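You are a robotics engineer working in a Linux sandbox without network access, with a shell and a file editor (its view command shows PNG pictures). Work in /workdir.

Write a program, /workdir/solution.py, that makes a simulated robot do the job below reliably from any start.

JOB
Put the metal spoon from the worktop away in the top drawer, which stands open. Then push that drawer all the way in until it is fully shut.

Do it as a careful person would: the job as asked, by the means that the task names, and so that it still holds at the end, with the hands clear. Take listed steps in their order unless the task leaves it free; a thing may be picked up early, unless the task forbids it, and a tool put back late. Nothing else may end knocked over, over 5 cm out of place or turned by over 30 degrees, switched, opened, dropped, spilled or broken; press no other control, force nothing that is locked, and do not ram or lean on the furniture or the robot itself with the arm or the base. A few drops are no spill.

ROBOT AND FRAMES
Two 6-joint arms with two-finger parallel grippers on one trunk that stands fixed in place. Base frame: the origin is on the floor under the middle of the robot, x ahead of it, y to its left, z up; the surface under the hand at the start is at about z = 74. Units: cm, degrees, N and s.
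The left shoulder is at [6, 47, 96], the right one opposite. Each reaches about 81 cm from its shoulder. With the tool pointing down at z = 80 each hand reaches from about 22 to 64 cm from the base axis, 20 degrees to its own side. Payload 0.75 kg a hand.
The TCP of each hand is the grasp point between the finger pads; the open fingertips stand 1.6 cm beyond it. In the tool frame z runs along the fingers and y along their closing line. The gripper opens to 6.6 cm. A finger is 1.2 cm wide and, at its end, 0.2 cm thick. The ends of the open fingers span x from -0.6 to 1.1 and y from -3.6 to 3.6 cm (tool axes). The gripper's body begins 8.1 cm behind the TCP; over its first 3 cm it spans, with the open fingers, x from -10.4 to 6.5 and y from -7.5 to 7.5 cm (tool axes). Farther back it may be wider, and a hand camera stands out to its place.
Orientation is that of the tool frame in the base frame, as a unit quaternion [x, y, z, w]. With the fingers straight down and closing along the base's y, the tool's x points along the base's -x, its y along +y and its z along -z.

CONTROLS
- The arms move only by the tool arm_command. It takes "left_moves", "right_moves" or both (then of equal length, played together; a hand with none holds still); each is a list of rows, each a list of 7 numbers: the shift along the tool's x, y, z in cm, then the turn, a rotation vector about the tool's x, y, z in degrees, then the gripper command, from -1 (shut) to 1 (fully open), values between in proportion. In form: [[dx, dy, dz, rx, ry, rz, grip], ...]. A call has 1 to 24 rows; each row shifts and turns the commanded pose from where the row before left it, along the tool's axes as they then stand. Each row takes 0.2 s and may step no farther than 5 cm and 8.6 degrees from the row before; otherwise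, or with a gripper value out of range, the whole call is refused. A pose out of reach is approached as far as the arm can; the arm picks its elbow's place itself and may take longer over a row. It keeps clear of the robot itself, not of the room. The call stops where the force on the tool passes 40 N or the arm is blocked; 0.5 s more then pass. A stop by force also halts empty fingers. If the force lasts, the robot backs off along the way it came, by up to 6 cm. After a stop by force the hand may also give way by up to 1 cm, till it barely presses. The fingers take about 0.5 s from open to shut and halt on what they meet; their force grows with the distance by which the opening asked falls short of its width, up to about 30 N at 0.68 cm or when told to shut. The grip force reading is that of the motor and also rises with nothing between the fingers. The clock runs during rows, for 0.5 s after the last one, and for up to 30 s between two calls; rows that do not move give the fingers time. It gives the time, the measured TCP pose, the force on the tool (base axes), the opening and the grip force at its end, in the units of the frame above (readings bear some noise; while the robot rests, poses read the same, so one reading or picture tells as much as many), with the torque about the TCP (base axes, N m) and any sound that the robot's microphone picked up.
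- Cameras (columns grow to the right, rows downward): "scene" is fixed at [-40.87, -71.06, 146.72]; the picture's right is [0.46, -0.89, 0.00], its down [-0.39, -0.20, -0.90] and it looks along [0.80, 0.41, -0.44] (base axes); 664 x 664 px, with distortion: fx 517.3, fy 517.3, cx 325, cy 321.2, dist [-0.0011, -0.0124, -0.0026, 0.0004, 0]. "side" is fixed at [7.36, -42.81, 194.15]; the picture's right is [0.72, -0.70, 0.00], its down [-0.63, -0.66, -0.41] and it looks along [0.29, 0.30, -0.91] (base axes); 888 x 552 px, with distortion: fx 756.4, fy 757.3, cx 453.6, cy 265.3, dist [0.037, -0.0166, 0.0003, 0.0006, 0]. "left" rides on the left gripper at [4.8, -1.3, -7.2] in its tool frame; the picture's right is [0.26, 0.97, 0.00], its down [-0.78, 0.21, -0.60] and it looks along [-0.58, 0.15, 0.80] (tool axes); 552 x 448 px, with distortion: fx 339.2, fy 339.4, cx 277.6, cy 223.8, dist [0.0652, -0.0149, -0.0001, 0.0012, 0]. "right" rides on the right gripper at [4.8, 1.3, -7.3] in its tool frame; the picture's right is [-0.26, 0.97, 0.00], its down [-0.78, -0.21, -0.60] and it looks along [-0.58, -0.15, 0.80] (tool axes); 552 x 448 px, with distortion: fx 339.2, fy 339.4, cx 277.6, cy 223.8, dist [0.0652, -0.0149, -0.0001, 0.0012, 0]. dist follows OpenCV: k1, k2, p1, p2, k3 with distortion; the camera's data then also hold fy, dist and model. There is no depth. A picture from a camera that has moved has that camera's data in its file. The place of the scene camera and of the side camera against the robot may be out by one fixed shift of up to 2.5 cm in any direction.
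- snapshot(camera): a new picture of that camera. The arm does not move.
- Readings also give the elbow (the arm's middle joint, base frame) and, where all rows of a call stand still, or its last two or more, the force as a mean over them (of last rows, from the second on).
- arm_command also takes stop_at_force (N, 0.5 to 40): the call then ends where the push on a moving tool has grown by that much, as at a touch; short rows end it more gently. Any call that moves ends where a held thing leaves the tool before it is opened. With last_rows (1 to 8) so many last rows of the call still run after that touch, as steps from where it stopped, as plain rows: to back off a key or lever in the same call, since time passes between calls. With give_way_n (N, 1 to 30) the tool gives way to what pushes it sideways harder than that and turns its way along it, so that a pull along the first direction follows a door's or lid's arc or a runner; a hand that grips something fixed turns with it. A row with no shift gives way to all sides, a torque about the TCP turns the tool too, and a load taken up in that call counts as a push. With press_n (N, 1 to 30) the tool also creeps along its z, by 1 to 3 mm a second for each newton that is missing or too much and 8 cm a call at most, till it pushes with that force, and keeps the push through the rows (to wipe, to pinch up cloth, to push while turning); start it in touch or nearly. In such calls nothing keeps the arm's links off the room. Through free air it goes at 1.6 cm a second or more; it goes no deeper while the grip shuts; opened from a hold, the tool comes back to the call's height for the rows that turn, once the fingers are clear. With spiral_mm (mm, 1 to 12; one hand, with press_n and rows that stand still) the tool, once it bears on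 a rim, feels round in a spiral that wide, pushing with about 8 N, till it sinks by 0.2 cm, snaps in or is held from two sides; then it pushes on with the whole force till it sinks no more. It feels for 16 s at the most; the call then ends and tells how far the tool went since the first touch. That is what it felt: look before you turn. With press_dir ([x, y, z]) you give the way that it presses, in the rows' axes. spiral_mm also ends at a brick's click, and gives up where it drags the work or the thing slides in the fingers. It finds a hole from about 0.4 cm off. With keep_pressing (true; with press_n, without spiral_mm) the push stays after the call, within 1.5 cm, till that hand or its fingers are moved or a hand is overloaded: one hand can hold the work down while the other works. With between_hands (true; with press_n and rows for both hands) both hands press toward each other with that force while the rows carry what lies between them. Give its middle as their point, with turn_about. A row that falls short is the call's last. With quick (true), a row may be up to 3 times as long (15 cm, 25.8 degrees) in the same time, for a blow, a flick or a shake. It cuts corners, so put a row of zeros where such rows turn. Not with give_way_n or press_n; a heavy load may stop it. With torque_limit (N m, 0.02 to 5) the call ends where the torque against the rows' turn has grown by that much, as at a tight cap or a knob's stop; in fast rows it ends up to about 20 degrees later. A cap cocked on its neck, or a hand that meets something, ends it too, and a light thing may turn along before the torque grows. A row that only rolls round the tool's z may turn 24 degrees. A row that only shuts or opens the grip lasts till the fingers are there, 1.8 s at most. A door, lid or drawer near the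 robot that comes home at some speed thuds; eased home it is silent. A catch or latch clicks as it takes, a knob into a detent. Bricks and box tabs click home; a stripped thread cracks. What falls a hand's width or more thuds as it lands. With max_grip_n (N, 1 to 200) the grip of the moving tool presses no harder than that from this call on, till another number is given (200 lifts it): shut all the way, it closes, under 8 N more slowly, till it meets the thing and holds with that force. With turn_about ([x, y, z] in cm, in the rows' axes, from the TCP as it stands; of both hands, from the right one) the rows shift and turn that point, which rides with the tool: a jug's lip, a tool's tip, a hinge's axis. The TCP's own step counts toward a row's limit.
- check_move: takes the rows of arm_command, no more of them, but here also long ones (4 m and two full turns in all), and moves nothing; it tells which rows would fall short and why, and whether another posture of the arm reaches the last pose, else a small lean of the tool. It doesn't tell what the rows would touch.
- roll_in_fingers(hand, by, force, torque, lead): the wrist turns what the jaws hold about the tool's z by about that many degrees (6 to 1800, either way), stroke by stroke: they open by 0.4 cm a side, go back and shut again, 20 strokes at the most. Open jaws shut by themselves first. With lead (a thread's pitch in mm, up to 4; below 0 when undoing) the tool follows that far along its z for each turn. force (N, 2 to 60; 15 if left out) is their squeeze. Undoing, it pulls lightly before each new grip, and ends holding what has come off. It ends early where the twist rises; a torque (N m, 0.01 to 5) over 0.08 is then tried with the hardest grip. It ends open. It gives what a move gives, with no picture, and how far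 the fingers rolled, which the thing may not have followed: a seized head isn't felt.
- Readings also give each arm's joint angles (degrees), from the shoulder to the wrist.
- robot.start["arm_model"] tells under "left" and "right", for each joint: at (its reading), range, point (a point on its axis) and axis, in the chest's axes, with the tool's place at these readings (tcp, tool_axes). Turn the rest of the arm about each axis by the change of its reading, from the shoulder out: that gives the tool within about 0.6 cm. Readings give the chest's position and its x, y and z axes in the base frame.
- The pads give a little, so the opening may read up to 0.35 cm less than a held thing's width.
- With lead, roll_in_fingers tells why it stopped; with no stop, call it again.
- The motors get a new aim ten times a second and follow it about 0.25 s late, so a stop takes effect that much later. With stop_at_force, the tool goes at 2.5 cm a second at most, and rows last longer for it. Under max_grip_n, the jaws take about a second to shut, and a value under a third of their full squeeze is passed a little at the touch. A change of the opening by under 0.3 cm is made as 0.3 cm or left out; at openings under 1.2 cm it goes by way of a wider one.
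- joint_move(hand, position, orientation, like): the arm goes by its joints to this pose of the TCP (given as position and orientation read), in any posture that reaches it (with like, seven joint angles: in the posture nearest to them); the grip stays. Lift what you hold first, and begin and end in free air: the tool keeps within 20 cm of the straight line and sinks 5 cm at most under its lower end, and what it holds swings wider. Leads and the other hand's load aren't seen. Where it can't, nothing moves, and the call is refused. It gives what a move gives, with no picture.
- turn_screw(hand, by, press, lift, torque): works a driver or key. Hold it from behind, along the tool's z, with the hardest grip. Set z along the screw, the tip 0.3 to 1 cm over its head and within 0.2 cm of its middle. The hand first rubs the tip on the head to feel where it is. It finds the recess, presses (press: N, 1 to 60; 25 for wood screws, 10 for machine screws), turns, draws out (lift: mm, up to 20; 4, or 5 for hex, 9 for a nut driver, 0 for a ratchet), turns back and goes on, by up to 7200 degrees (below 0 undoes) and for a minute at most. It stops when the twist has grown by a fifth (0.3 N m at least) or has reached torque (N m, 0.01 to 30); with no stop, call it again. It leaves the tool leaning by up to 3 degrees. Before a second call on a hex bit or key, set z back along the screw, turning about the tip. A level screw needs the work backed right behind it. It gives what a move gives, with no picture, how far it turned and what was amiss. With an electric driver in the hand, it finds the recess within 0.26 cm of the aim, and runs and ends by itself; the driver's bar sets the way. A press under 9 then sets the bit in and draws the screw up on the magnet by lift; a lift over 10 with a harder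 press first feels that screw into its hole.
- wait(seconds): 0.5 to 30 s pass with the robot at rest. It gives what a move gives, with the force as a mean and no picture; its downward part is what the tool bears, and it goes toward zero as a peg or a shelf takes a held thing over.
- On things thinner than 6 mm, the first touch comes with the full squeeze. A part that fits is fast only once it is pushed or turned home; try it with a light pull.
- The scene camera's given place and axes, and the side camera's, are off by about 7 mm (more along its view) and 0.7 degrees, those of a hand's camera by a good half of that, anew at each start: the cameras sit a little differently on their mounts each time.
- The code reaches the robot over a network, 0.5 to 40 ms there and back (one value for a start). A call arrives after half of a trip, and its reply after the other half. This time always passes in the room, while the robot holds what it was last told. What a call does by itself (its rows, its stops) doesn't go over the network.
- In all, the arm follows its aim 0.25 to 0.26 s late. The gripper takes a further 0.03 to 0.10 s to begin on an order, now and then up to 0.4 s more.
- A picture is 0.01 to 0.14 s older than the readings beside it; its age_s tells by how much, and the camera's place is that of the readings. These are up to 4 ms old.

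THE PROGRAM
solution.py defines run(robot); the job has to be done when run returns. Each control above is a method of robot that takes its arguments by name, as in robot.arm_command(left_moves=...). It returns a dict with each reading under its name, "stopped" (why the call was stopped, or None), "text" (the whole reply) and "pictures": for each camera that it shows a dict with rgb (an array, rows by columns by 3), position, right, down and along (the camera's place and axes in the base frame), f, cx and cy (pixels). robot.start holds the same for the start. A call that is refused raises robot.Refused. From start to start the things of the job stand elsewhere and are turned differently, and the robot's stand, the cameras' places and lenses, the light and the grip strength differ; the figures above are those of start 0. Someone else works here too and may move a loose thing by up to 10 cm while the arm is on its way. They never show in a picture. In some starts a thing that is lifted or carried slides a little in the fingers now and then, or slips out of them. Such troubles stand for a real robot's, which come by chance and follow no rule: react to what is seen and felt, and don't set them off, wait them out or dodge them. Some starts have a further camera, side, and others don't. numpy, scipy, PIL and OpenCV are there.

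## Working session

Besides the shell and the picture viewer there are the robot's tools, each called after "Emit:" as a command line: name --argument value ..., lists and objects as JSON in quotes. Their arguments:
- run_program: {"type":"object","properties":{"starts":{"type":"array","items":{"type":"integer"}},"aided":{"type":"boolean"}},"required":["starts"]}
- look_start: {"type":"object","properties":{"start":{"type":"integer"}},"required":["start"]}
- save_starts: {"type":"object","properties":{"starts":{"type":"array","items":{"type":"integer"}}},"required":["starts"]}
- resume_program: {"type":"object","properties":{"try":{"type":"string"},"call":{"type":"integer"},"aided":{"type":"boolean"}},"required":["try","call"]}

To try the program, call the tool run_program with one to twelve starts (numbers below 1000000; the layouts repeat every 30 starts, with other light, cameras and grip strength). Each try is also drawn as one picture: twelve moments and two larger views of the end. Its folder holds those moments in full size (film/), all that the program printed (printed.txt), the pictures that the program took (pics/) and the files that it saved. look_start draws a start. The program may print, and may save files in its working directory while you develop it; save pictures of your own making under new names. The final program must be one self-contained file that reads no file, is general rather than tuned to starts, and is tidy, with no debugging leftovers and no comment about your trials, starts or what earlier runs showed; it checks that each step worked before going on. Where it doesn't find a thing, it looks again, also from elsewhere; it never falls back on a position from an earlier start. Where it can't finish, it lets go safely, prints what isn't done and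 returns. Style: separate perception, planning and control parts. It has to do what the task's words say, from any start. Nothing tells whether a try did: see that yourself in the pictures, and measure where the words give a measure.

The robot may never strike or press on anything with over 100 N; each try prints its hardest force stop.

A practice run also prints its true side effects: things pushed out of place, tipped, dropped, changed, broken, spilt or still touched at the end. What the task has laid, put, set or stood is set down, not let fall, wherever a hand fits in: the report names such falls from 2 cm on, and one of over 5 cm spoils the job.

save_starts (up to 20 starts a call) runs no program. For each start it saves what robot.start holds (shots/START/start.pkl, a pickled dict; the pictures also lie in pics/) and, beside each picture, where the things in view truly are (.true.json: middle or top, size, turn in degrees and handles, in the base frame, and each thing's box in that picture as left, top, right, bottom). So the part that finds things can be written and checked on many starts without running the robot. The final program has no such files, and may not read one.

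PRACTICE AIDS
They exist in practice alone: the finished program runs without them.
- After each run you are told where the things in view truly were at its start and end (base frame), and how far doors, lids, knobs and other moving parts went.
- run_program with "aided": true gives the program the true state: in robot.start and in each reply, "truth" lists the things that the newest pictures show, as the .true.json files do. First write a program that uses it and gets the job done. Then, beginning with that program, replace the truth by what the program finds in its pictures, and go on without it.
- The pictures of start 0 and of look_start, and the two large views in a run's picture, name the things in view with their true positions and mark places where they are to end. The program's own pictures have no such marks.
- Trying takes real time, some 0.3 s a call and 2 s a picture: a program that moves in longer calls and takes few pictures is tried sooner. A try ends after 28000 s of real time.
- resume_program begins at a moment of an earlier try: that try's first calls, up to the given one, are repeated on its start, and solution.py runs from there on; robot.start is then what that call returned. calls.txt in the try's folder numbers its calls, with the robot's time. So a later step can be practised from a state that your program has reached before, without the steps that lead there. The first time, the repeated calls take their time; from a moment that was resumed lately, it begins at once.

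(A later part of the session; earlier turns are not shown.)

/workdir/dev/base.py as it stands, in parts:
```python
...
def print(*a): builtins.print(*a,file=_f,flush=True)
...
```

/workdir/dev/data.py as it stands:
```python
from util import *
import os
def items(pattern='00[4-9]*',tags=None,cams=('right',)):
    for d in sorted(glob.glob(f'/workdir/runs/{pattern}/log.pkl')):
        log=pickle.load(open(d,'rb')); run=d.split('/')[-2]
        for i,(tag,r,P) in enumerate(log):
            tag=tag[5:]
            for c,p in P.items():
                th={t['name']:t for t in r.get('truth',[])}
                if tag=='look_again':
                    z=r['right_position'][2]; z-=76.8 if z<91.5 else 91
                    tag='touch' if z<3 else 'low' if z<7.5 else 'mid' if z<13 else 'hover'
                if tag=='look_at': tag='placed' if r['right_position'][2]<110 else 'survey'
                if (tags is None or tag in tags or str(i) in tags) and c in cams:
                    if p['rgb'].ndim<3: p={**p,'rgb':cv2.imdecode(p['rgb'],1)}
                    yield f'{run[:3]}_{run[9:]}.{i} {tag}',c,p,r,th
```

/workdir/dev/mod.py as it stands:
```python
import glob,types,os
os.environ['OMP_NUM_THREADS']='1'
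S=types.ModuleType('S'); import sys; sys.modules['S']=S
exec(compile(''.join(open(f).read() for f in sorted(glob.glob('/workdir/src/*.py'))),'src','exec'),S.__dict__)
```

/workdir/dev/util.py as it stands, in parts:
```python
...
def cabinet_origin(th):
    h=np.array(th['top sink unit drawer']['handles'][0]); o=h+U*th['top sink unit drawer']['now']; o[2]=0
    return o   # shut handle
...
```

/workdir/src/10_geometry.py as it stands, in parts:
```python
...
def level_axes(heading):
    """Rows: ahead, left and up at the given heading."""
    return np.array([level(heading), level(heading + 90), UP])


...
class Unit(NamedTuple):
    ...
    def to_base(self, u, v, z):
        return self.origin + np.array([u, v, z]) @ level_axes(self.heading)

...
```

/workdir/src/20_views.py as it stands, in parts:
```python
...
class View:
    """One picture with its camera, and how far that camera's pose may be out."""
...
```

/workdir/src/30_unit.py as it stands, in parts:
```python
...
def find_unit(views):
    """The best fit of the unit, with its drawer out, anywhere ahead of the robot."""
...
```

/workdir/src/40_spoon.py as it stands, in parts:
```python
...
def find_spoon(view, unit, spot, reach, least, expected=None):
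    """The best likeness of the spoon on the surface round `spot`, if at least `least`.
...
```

```bash
cd /workdir && for s in 008_start62 007_start57 008_start67; do echo == $s; grep -n -A12 'pick_up.ease' runs/$s/trace.txt | cut -c1-200; done; python dev/ts.py survey,hover,mid,low,touch,placed '008*'
```

```text
== 008_start62
18:pick_up.ease                 t=25.4 p=[40.29, -48.22, 92.67] h=124 ln=2 F=[-4. -1. -1.] w=4.29 q7=-126 dr=32.0 sp=[41.0, -49.2, 91.9],123.0,0 
19-pick_up.set_opening          t=26.8 p=[40.21, -48.18, 92.66] h=124 ln=1 F=[-6. -1.  0.] w=0.34 q7=-126 dr=32.0 sp=[40.9, -49.2, 91.9],122.0,2 
20-pick_up.rise.move            t=28.5 p=[40.14, -48.09, 99.22] h=124 ln=2 F=[ 2.  1. -8.] w=0.34 q7=-126 dr=32.0 sp=[40.5, -48.8, 99.4],124.0,56 
21-lay_in_drawer.move           t=33.6 p=[43.35, -12.33, 100.58] h=46 ln=2 F=[-17. -17.  -8.] w=0.34 q7=-2 dr=32.0 sp=[42.8, -13.1, 100.9],43.0,58 
22-lay_in_drawer.move           t=36.7 p=[43.6, -11.52, 83.3] h=45 ln=1 F=[ 1.  1. 11.] w=0.34 q7=-2 dr=32.0 sp=[42.9, -12.3, 83.4],44.0,46 
23-lay_in_drawer.set_down.press t=38.9 p=[43.56, -11.55, 83.13] h=45 ln=1 F=[-3. -2.  9.] w=0.34 q7=-2 dr=32.0 sp=[42.9, -12.4, 83.2],45.0,44 
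24-lay_in_drawer.set_down.press t=41.0 p=[43.59, -11.58, 83.03] h=45 ln=1 F=[-0.  0. 10.] w=0.34 q7=-2 dr=32.0 sp=[42.9, -12.4, 83.1],44.0,43 
25-lay_in_drawer.set_down.press t=43.1 p=[41.78, -13.3, 79.43] h=45 ln=1 F=[10. 10. -1.] w=0.29 q7=-2 dr=32.0 sp=[41.1, -14.0, 79.3],44.0,14 
26-lay_in_drawer.set_down.press t=45.2 p=[42.15, -12.99, 78.25] h=45 ln=1 F=[ 2.  3. 10.] w=0.29 q7=-2 dr=32.0 sp=[41.5, -13.7, 78.1],44.0,5 
27-lay_in_drawer.set_down.press t=47.3 p=[42.16, -13.0, 78.25] h=45 ln=1 F=[-4. -2. 13.] w=0.29 q7=-2 dr=32.0 sp=[41.5, -13.7, 78.1],44.0,5 
28-lay_in_drawer.set_down.ease  t=48.1 p=[42.15, -13.0, 78.25] h=45 ln=1 F=[4. 5. 8.] w=0.29 q7=-2 dr=32.0 sp=[41.5, -13.7, 78.1],44.0,5 
29-lay_in_drawer.set_down.set_opening t=50.2 p=[41.98, -12.74, 78.25] h=46 ln=1 F=[3. 5. 2.] w=2.96 q7=-2 dr=31.91 sp=[41.5, -13.8, 77.6],44.0,0 
30-travel.rise.move             t=53.8 p=[42.07, -12.92, 97.93] h=46 ln=3 F=[ 1.  2. -7.] w=2.99 q7=-2 dr=31.91 sp=[41.5, -13.8, 77.6],44.0,0 
== 007_start57
19:pick_up.ease                 t=30.9 p=[51.08, -46.14, 92.61] h=-99 ln=2 F=[-6.  1.  1.] w=4.26 q7=100 dr=32.0 sp=[51.1, -44.2, 91.9],-103.0,0 
20-pick_up.set_opening          t=32.2 p=[51.06, -46.18, 92.6] h=-99 ln=2 F=[-3. -0.  3.] w=0.27 q7=100 dr=32.0 sp=[51.4, -44.3, 91.9],-105.0,14 
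21-pick_up.rise.move            t=34.0 p=[50.9, -46.13, 98.95] h=-99 ln=2 F=[-3. -1. -8.] w=0.36 q7=100 dr=32.0 sp=[51.3, -44.3, 98.9],-104.0,32 
22-lay_in_drawer.move           t=39.3 p=[51.58, -26.5, 100.35] h=45 ln=1 F=[20.  9.  6.] w=0.36 q7=-20 dr=32.0 sp=[50.2, -27.9, 100.3],44.0,28 
23-lay_in_drawer.move           t=41.4 p=[43.79, -12.94, 100.59] h=45 ln=2 F=[-18. -17. -10.] w=0.36 q7=-2 dr=32.0 sp=[42.4, -14.4, 100.6],44.0,28 
24-lay_in_drawer.move           t=44.6 p=[43.73, -12.5, 82.79] h=45 ln=1 F=[4. 3. 5.] w=0.36 q7=-2 dr=32.0 sp=[42.3, -13.9, 82.9],42.0,29 
25-lay_in_drawer.set_down.press t=46.7 p=[43.85, -12.35, 80.91] h=45 ln=1 F=[-3. -2.  8.] w=0.36 q7=-2 dr=32.0 sp=[42.5, -13.8, 80.9],42.0,27 
26-lay_in_drawer.set_down.press t=48.8 p=[43.78, -12.37, 80.46] h=45 ln=0 F=[-2. -2.  9.] w=0.36 q7=-2 dr=32.0 sp=[42.4, -13.8, 80.3],42.0,22 
27-lay_in_drawer.set_down.press t=51.0 p=[43.77, -12.4, 80.22] h=45 ln=0 F=[-4. -4.  9.] w=0.36 q7=-2 dr=32.0 sp=[42.4, -13.8, 80.0],42.0,20 
28-lay_in_drawer.set_down.press t=53.1 p=[43.77, -12.37, 80.02] h=45 ln=1 F=[-4. -4.  9.] w=0.36 q7=-2 dr=32.0 sp=[42.4, -13.8, 79.7],41.0,18 
29-lay_in_drawer.set_down.press t=55.2 p=[43.85, -12.3, 79.8] h=45 ln=1 F=[2. 2. 8.] w=0.36 q7=-2 dr=32.0 sp=[42.4, -13.7, 79.4],41.0,16 
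30-lay_in_drawer.set_down.press t=57.3 p=[43.83, -12.31, 79.65] h=45 ln=1 F=[-1. -1.  9.] w=0.36 q7=-2 dr=32.0 sp=[42.4, -13.7, 79.2],41.0,14 
31-lay_in_drawer.set_down.press t=59.5 p=[43.81, -12.3, 79.56] h=45 ln=1 F=[-1. -1. 10.] w=0.36 q7=-2 dr=32.0 sp=[42.4, -13.7, 79.0],41.0,13 
== 008_start67
19:pick_up.ease                 t=27.6 p=[45.05, -46.67, 92.74] h=143 ln=2 F=[-1.  1. -0.] w=4.25 q7=-142 dr=32.0 sp=[45.7, -46.0, 91.9],140.0,0 
20-pick_up.set_opening          t=29.1 p=[44.89, -46.64, 92.72] h=143 ln=2 F=[-3. -1.  1.] w=0.54 q7=-142 dr=32.0 sp=[45.1, -46.5, 91.9],135.0,17 
21-pick_up.rise.move            t=30.9 p=[44.72, -46.61, 98.94] h=143 ln=2 F=[ -1.   1. -10.] w=0.54 q7=-142 dr=32.0 sp=[44.9, -46.3, 98.2],137.0,15 
22-lay_in_drawer.move           t=36.2 p=[45.74, -16.91, 100.66] h=45 ln=1 F=[-16. -12.  -8.] w=0.54 q7=-7 dr=32.0 sp=[45.5, -16.9, 100.0],40.0,9 
23-lay_in_drawer.move           t=37.1 p=[44.07, -13.48, 100.77] h=45 ln=2 F=[-20. -17. -10.] w=0.54 q7=-3 dr=32.0 sp=[43.8, -13.5, 100.1],40.0,10 
24-lay_in_drawer.move           t=40.3 p=[44.18, -12.82, 82.98] h=45 ln=1 F=[5. 4. 5.] w=0.54 q7=-2 dr=32.0 sp=[44.1, -12.9, 82.3],37.0,10 
25-lay_in_drawer.set_down.press t=42.4 p=[44.09, -12.79, 80.5] h=45 ln=1 F=[4. 3. 4.] w=0.54 q7=-2 dr=32.0 sp=[44.0, -12.9, 79.8],37.0,11 
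26-lay_in_drawer.set_down.press t=44.5 p=[44.15, -12.69, 78.34] h=45 ln=1 F=[ 1.  1. 10.] w=0.54 q7=-2 dr=32.0 sp=[44.1, -12.9, 77.6],36.0,11 
27-lay_in_drawer.set_down.press t=46.6 p=[44.15, -12.66, 78.34] h=45 ln=1 F=[-0. -0. 10.] w=0.54 q7=-2 dr=32.0 sp=[44.1, -12.9, 77.6],36.0,12 
28-lay_in_drawer.set_down.ease  t=47.4 p=[44.14, -12.66, 78.33] h=45 ln=1 F=[7. 6. 6.] w=0.54 q7=-2 dr=32.0 sp=[44.1, -12.9, 77.6],36.0,12 
29-lay_in_drawer.set_down.set_opening t=48.7 p=[43.93, -12.52, 78.29] h=45 ln=1 F=[8. 7. 7.] w=2.92 q7=-2 dr=31.94 sp=[44.2, -12.9, 77.6],36.0,14 
30-travel.rise.move             t=52.3 p=[43.94, -12.67, 98.44] h=45 ln=3 F=[-4. -3. -9.] w=2.95 q7=-3 dr=31.94 sp=[44.2, -12.9, 77.6],36.0,14 
31-look_at.travel.move          t=53.9 p=[35.26, -20.52, 104.3] h=43 ln=1 F=[14. 12.  6.] w=6.55 q7=-1 dr=31.94 sp=[44.2, -12.9, 77.6],36.0,14 
hover 17 [0.63 0.64 0.67 0.67 0.68 0.68] 0.72 [0.42 0.45 0.52 0.57] t 0.52 err [-0.62  0.15 -0.38 -0.07  0.84 -1.73] [0.77 0.64 2.97 0.49 2.14 6.16] maxalong 1.9
mid 16 [0.66 0.67 0.69 0.7  0.7  0.7 ] 0.73 [0.43 0.48 0.6  0.62] t 0.74 err [-0.47  0.17 -0.22 -0.15 -0.13  0.11] [0.65 0.5  3.32 0.29 1.92 6.29] maxalong 1.7
low 26 [0.51 0.56 0.56 0.56 0.56 0.58] 0.63 [0.4  0.41 0.43 0.44] t 0.5 err [ 0.31  0.14  0.92 -0.42 -1.66  3.71] [0.55 0.34 1.76 0.19 1.65 5.56] maxalong 1.3
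touch 12 [0.51 0.52 0.54 0.57 0.57 0.57] 0.58 [0.38 0.41 0.46 0.51] t 0.69 err [ 0.41  0.05  0.85 -0.56 -0.97  1.72] [0.43 0.22 2.81 0.25 1.28 6.75] maxalong 1.0
placed 12 [0.52 0.55 0.56 0.58 0.59 0.59] 0.6 [0.   0.29 0.39 0.39] t 0.55 err [-0.83 -0.58 -0.07  0.82  0.96 -4.  ] [1.05 1.1  2.61 0.67 1.31 9.63] maxalong 2.3
survey 13 [0.68 0.72 0.77 0.79 0.8  0.83] 0.78 [0.32 0.33 0.33 0.37] t 0.51 err [ 0.33  0.31 -0.52  0.13  1.04  2.96] [ 0.72  0.64  3.74  0.6   0.9  10.25] maxalong 1.2
```

```bash
cd /workdir && ls runs/008_start62/film runs/008_start69/film; python - <<'E'
import cv2,glob,numpy as np
ims=[]
for s,idx in (('008_start62',(3,4,5)),('008_start69',(5,6,7)),('007_start57',(3,4,5))):
    f=sorted(glob.glob(f'/workdir/runs/{s}/film/*'))
    ims.append(np.hstack([cv2.resize(cv2.imread(f[i]),(600,450)) for i in idx]))
cv2.imwrite('/workdir/v/a.png',np.vstack(ims))
E
```

```text
runs/008_start62/film:
00_0s.png
01_4s.png
02_18s.png
03_24s.png
04_34s.png
05_45s.png
06_50s.png
07_65s.png
08_72s.png
09_78s.png
10_93s.png
11_93s.png

runs/008_start69/film:
00_0s.png
01_7s.png
02_17s.png
03_19s.png
04_33s.png
05_46s.png
06_61s.png
07_72s.png
08_87s.png
09_94s.png
10_107s.png
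11_115s.png
```

View /workdir/v/a.png

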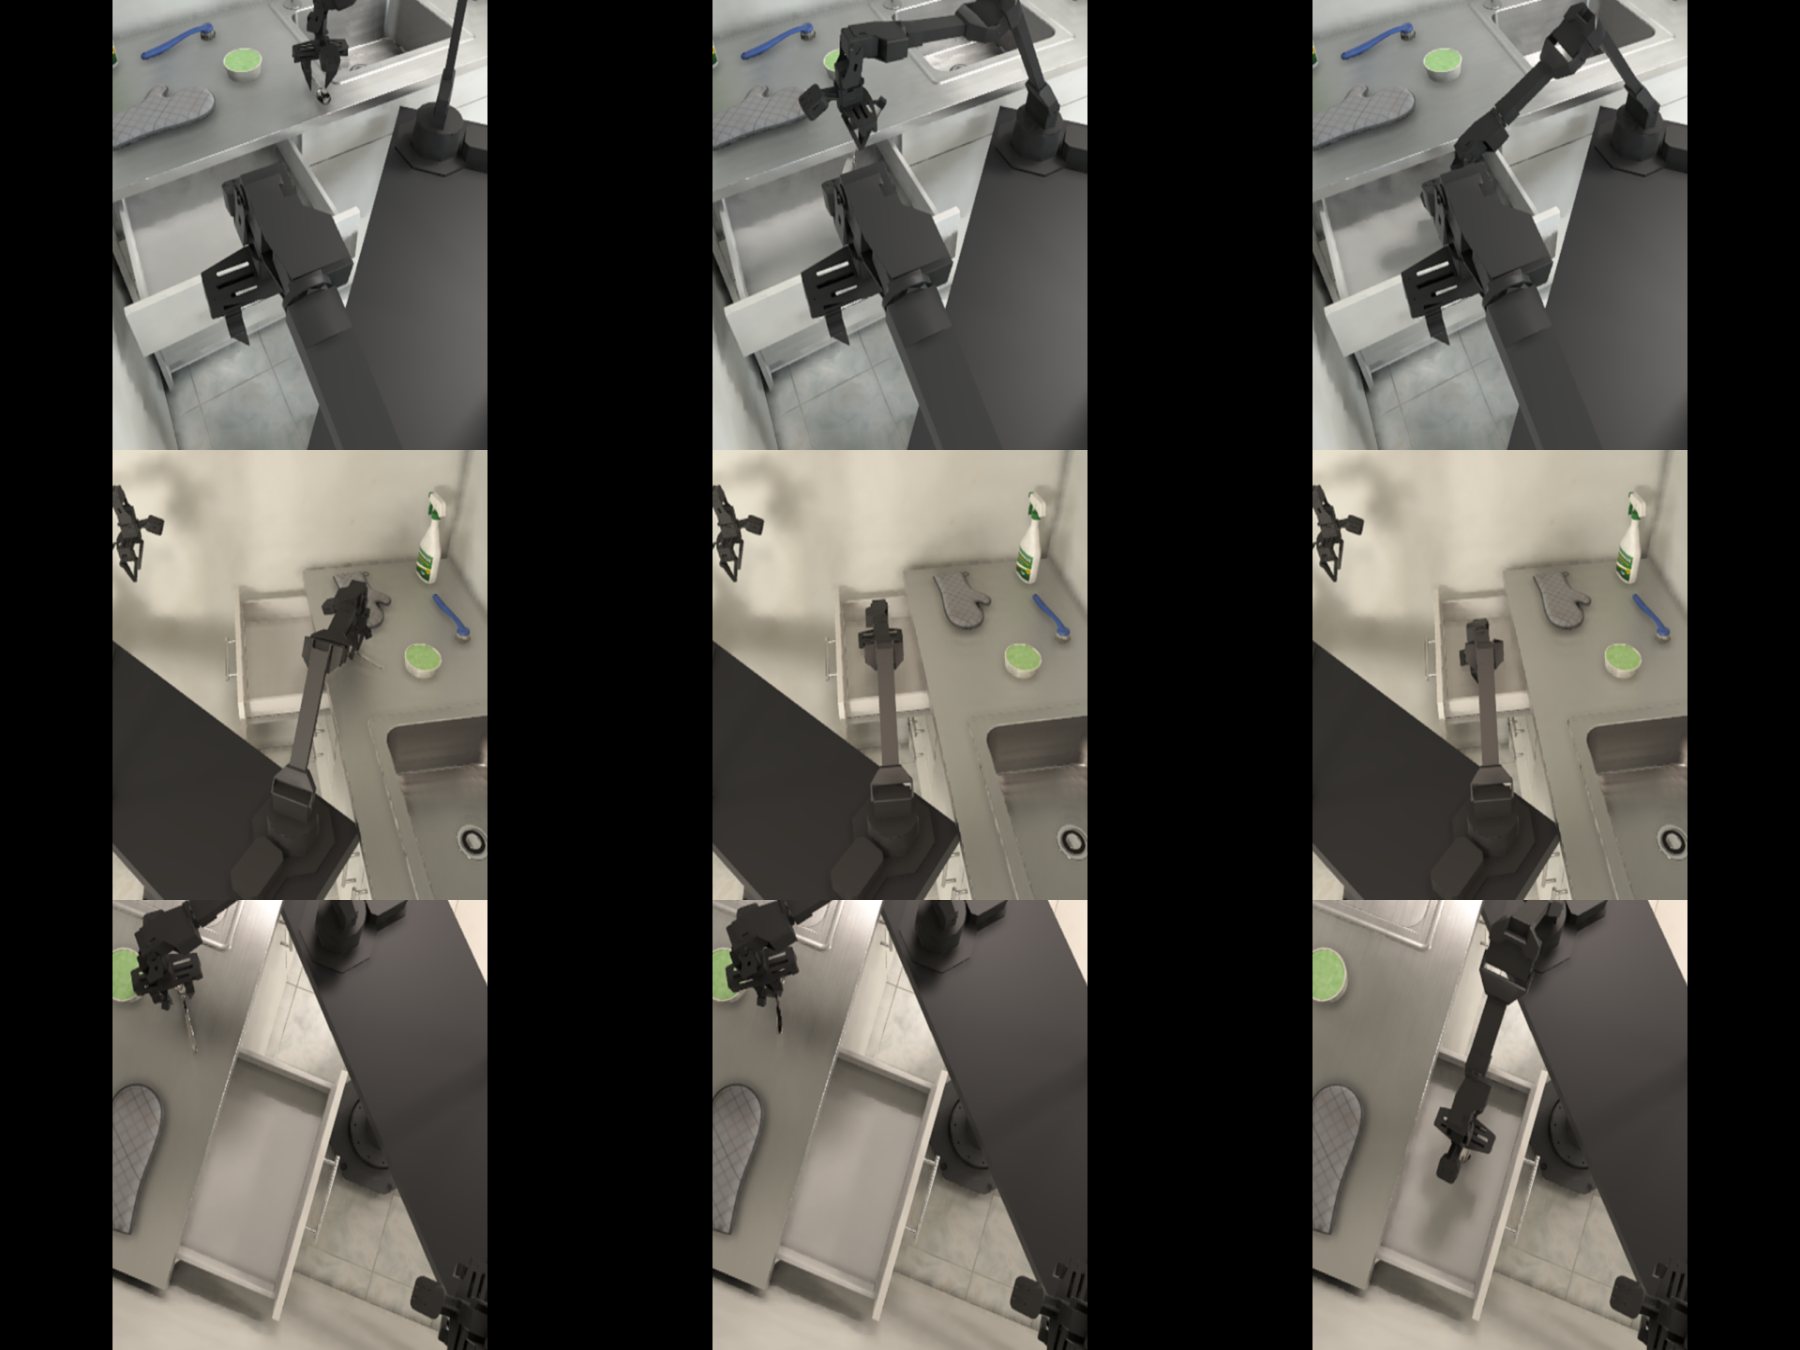

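```bash
cd /workdir && ls runs/008_start62/pics | head -50; python - <<'E'
import cv2,glob,numpy as np
im=cv2.imread('/workdir/runs/008_start62/film/04_34s.png'); print(im.shape)
h,w=im.shape[:2]
a=im[int(h*.15):int(h*.5),int(w*.25):int(w*.6)]
im=cv2.imread('/workdir/runs/007_start57/film/'+sorted(__import__('os').listdir('/workdir/runs/007_start57/film'))[4])
b=im[int(h*.05):int(h*.4),int(w*.15):int(w*.5)]
cv2.imwrite('/workdir/v/a.png',np.hstack([cv2.resize(x,(800,600),interpolation=cv2.INTER_CUBIC) for x in (a,b)]))
E
```

```text
000_left.json
000_left.png
000_right.json
000_right.png
000_scene.json
000_scene.png
000_side.json
000_side.png
002_left.json
002_left.png
004_right.json
004_right.png
005_side.json
005_side.png
006_scene.json
006_scene.png
007_side.json
007_side.png
009_right.json
009_right.png
012_right.json
012_right.png
014_right.json
014_right.png
016_right.json
016_right.png
023_right.json
023_right.png
043_right.json
043_right.png
(400, 640, 3)
```

View /workdir/v/a.png

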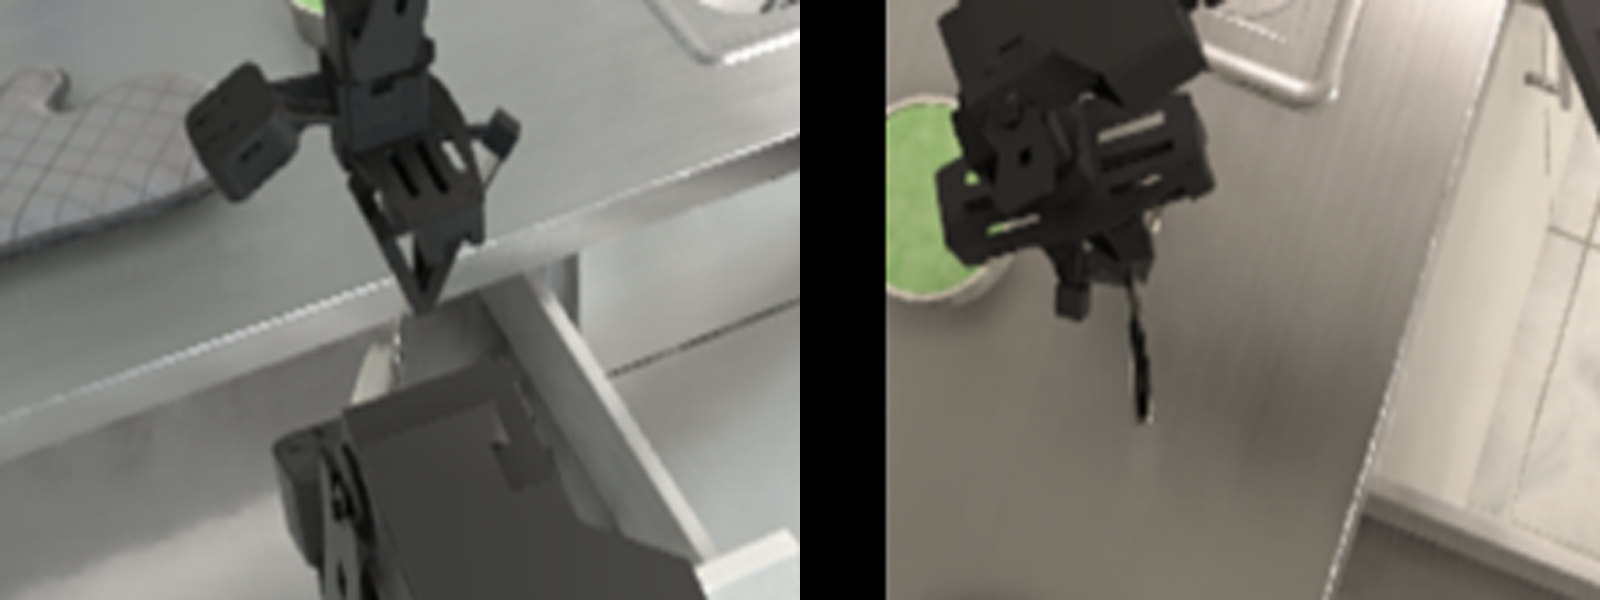

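```bash
cd /workdir && cat > dev/t15.py <<'E'
from data import *
from mod import S
import os,copy
from multiprocessing import Pool
def one(run):
    it=list(items(run,None,('right','left','scene','side')))
    V=[(n,c,S.View(c,p,r),th) for n,c,p,r,th in it if n.split()[1] in('start','locate_unit','sightings')][:12]
    hand=[v for n,c,v,th in V if c in('left','right')]
    fixed={c:v for n,c,v,th in V if c in('side','scene') and 'locate' in n}
    th=V[0][3]; 
    if 'spoon' not in th: return run
    g=np.array(th['spoon']['centre']); o=cabinet_origin(th)
    out=[run]
    for names in (['side','scene'],['scene']):
        names=[n for n in names if n in fixed]
        fit=S.find_unit(hand+[fixed[n] for n in names]); u=fit.unit
        out.append(f'| sup {fit.support:.0f} {fit.rival/fit.support:.2f} du={S.level_axes(-45)[:2]@(u.origin-o)} h={u.heading:.1f} op={u.opening}')
        for n,v in zip(names,fit.views[len(hand):]):
            e=[]
            for w in (fixed[n],v):
                s=S.find_spoon(w,u,u.to_base(18,-22,91),34,0.45)
                e.append(f'{np.hypot(*(s.middle-g)[:2]):.1f}({s.score:.2f})' if s else '-')
            out.append(f'{n} '+'>'.join(e))
    return ' '.join(out)
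runs=[os.path.basename(d) for d in sorted(glob.glob('/workdir/runs/'+sys.argv[1]))]
with Pool(4) as p:
    for l in p.imap(one,runs): print(l,flush=True)
E
nproc; cd dev && time python t15.py '00[78]*'
```

```text
2
007_start0 | sup 1796 0.82 du=[ 0.03 -0.49] h=-44.9 op=32.0 side 1.3(0.66)>0.6(0.65) scene ->- | sup 1208 0.84 du=[ 0.42 -0.54] h=-45.1 op=32.5 scene ->-
007_start2 | sup 1172 0.84 du=[0.58 0.05] h=-45.0 op=32.0 side ->- scene ->- | sup 1018 0.85 du=[ 0.27 -0.47] h=-45.1 op=31.5 scene ->-
007_start23 | sup 1969 0.77 du=[-0.01 -0.41] h=-44.8 op=32.0 side 0.2(0.49)>0.7(0.48) scene 1.7(0.69)>1.2(0.69) | sup 1617 0.77 du=[ 0.07 -0.46] h=-44.8 op=32.0 scene 1.8(0.68)>1.2(0.69)
007_start34 | sup 1951 0.83 du=[-0.1  -0.69] h=-45.0 op=32.0 side 3.4(0.50)>1.5(0.50) scene 1.1(0.72)>1.3(0.72) | sup 1492 0.83 du=[-0.84 -1.21] h=-45.2 op=31.5 scene 1.2(0.71)>1.0(0.72)
007_start42 | sup 1363 0.79 du=[-0.92  0.37] h=-45.2 op=30.5 side 1.3(0.72)>0.4(0.71) scene 6.0(0.50)>1.8(0.50) | sup 1087 0.82 du=[-0.65 -0.56] h=-45.9 op=30.5 scene 6.1(0.51)>3.7(0.50)
007_start57 | sup 1474 0.84 du=[ 0.59 -0.58] h=-44.9 op=33.0 side ->- scene 2.2(0.65)>1.2(0.66) | sup 1237 0.80 du=[ 0.52 -0.58] h=-44.8 op=33.0 scene 1.9(0.65)>1.1(0.66)
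008_start60 | sup 1903 0.83 du=[-0.36 -1.39] h=-44.7 op=32.0 side ->- scene 2.3(0.61)>2.6(0.60) | sup 1430 0.83 du=[-0.73 -1.19] h=-44.7 op=32.0 scene 2.1(0.61)>2.8(0.60)
008_start61 | sup 1537 0.87 du=[ 0.48 -0.94] h=-45.3 op=32.0 side 3.1(0.48)>1.9(0.48) scene ->- | sup 1124 0.89 du=[ 0.48 -0.77] h=-45.0 op=32.5 scene ->-
008_start62 | sup 1752 0.79 du=[-0.77 -0.3 ] h=-44.5 op=32.0 side 2.7(0.57)>0.2(0.57) scene 3.6(0.49)>0.7(0.49) | sup 1261 0.82 du=[ 0.22 -0.9 ] h=-45.1 op=32.5 scene 3.6(0.48)>1.5(0.49)
008_start63 | sup 1496 0.76 du=[0.23 0.13] h=-45.8 op=32.0 side 3.7(0.52)>2.0(0.52) scene 1.2(0.76)>0.6(0.75) | sup 1191 0.79 du=[0.49 0.13] h=-46.1 op=32.0 scene 1.0(0.76)>0.7(0.76)
008_start64 | sup 1962 0.83 du=[-0.16 -0.78] h=-45.2 op=32.0 side ->- scene ->- | sup 1503 0.80 du=[-0.7  -1.14] h=-45.8 op=31.5 scene ->-
008_start65 | sup 1712 0.83 du=[ 0.25 -0.47] h=-44.8 op=32.0 side 2.5(0.49)>1.1(0.49) scene 2.6(0.63)>0.9(0.62) | sup 1412 0.79 du=[ 0.23 -0.62] h=-44.9 op=32.5 scene 2.6(0.62)>0.9(0.62)
008_start66 | sup 1846 0.76 du=[-0.18 -0.02] h=-44.9 op=32.0 side ->- scene 1.6(0.67)>0.3(0.67) | sup 1550 0.78 du=[-0.4  -0.01] h=-44.6 op=32.0 scene 1.5(0.67)>0.1(0.66)
008_start67 | sup 1633 0.79 du=[ 0.77 -0.87] h=-45.2 op=32.5 side ->- scene 0.7(0.64)>1.1(0.64) | sup 1291 0.79 du=[-0.23 -1.14] h=-45.4 op=31.5 scene 0.6(0.65)>0.5(0.65)
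008_start68 | sup 2079 0.84 du=[0.07 0.45] h=-45.4 op=31.5 side 1.4(0.73)>0.9(0.73) scene ->- | sup 1559 0.88 du=[ 0.69 -1.19] h=-45.9 op=31.5 scene ->-
008_start69 | sup 1482 0.84 du=[ 0.75 -0.38] h=-45.8 op=31.5 side ->- scene 4.1(0.53)>1.2(0.52) | sup 1254 0.89 du=[ 1.36 -0.57] h=-46.0 op=32.0 scene 4.1(0.53)>1.9(0.53)
008_start70 | sup 1894 0.82 du=[ 0.13 -0.26] h=-45.1 op=32.0 side 1.1(0.73)>0.5(0.73) scene 3.4(0.46)>0.7(0.47) | sup 1364 0.85 du=[ 0.56 -0.65] h=-46.2 op=32.0 scene 3.5(0.48)>0.4(0.45)
008_start71 | sup 1926 0.83 du=[0.23 0.03] h=-45.0 op=32.5 side 2.9(0.48)>0.7(0.47) scene 1.4(0.58)>0.6(0.57) | sup 1489 0.82 du=[-0.1 -0.6] h=-45.1 op=32.0 scene 0.9(0.57)>0.2(0.58)
real	1m9.236s
user	2m5.709s
sys	0m8.063s
```

```bash
cd /workdir && cat > dev/shorts.py <<'E'
import glob,re,sys,numpy as np
for f in sorted(glob.glob(f'/workdir/runs/{sys.argv[1]}/trace.txt')):
    T=open(f).read()
    m=re.findall(r'find_unit \[(.*?)\] (\S+) (\S+)',T)[-1]
    o=np.array(m[0].split(),float); h=np.radians(float(m[1]))
    P=re.findall(r'shut_drawer\S*press .*? p=(\[.*?\])',T)
    if P: print(f.split('/')[-2], 'short %.1f'%(2.1-(np.array(eval(P[-1]))-o)@[np.cos(h),np.sin(h),0]), len(P),'click' in T)
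E
python dev/shorts.py '00[78]*'
```

```text
007_start0 short 0.1 9 True
007_start2 short 0.7 7 True
007_start23 short -1.0 11 True
007_start34 short -0.3 10 True
007_start42 short -0.3 9 True
007_start57 short 1.3 6 True
008_start60 short -0.3 10 True
008_start61 short -0.2 9 True
008_start62 short -0.5 9 True
008_start63 short 0.3 8 True
008_start64 short -0.4 10 True
008_start65 short -0.4 10 True
008_start66 short -0.1 9 True
008_start67 short 1.0 7 True
008_start68 short -0.3 10 True
008_start69 short -0.2 9 True
008_start70 short -1.0 10 True
008_start71 short 0.9 7 True
```

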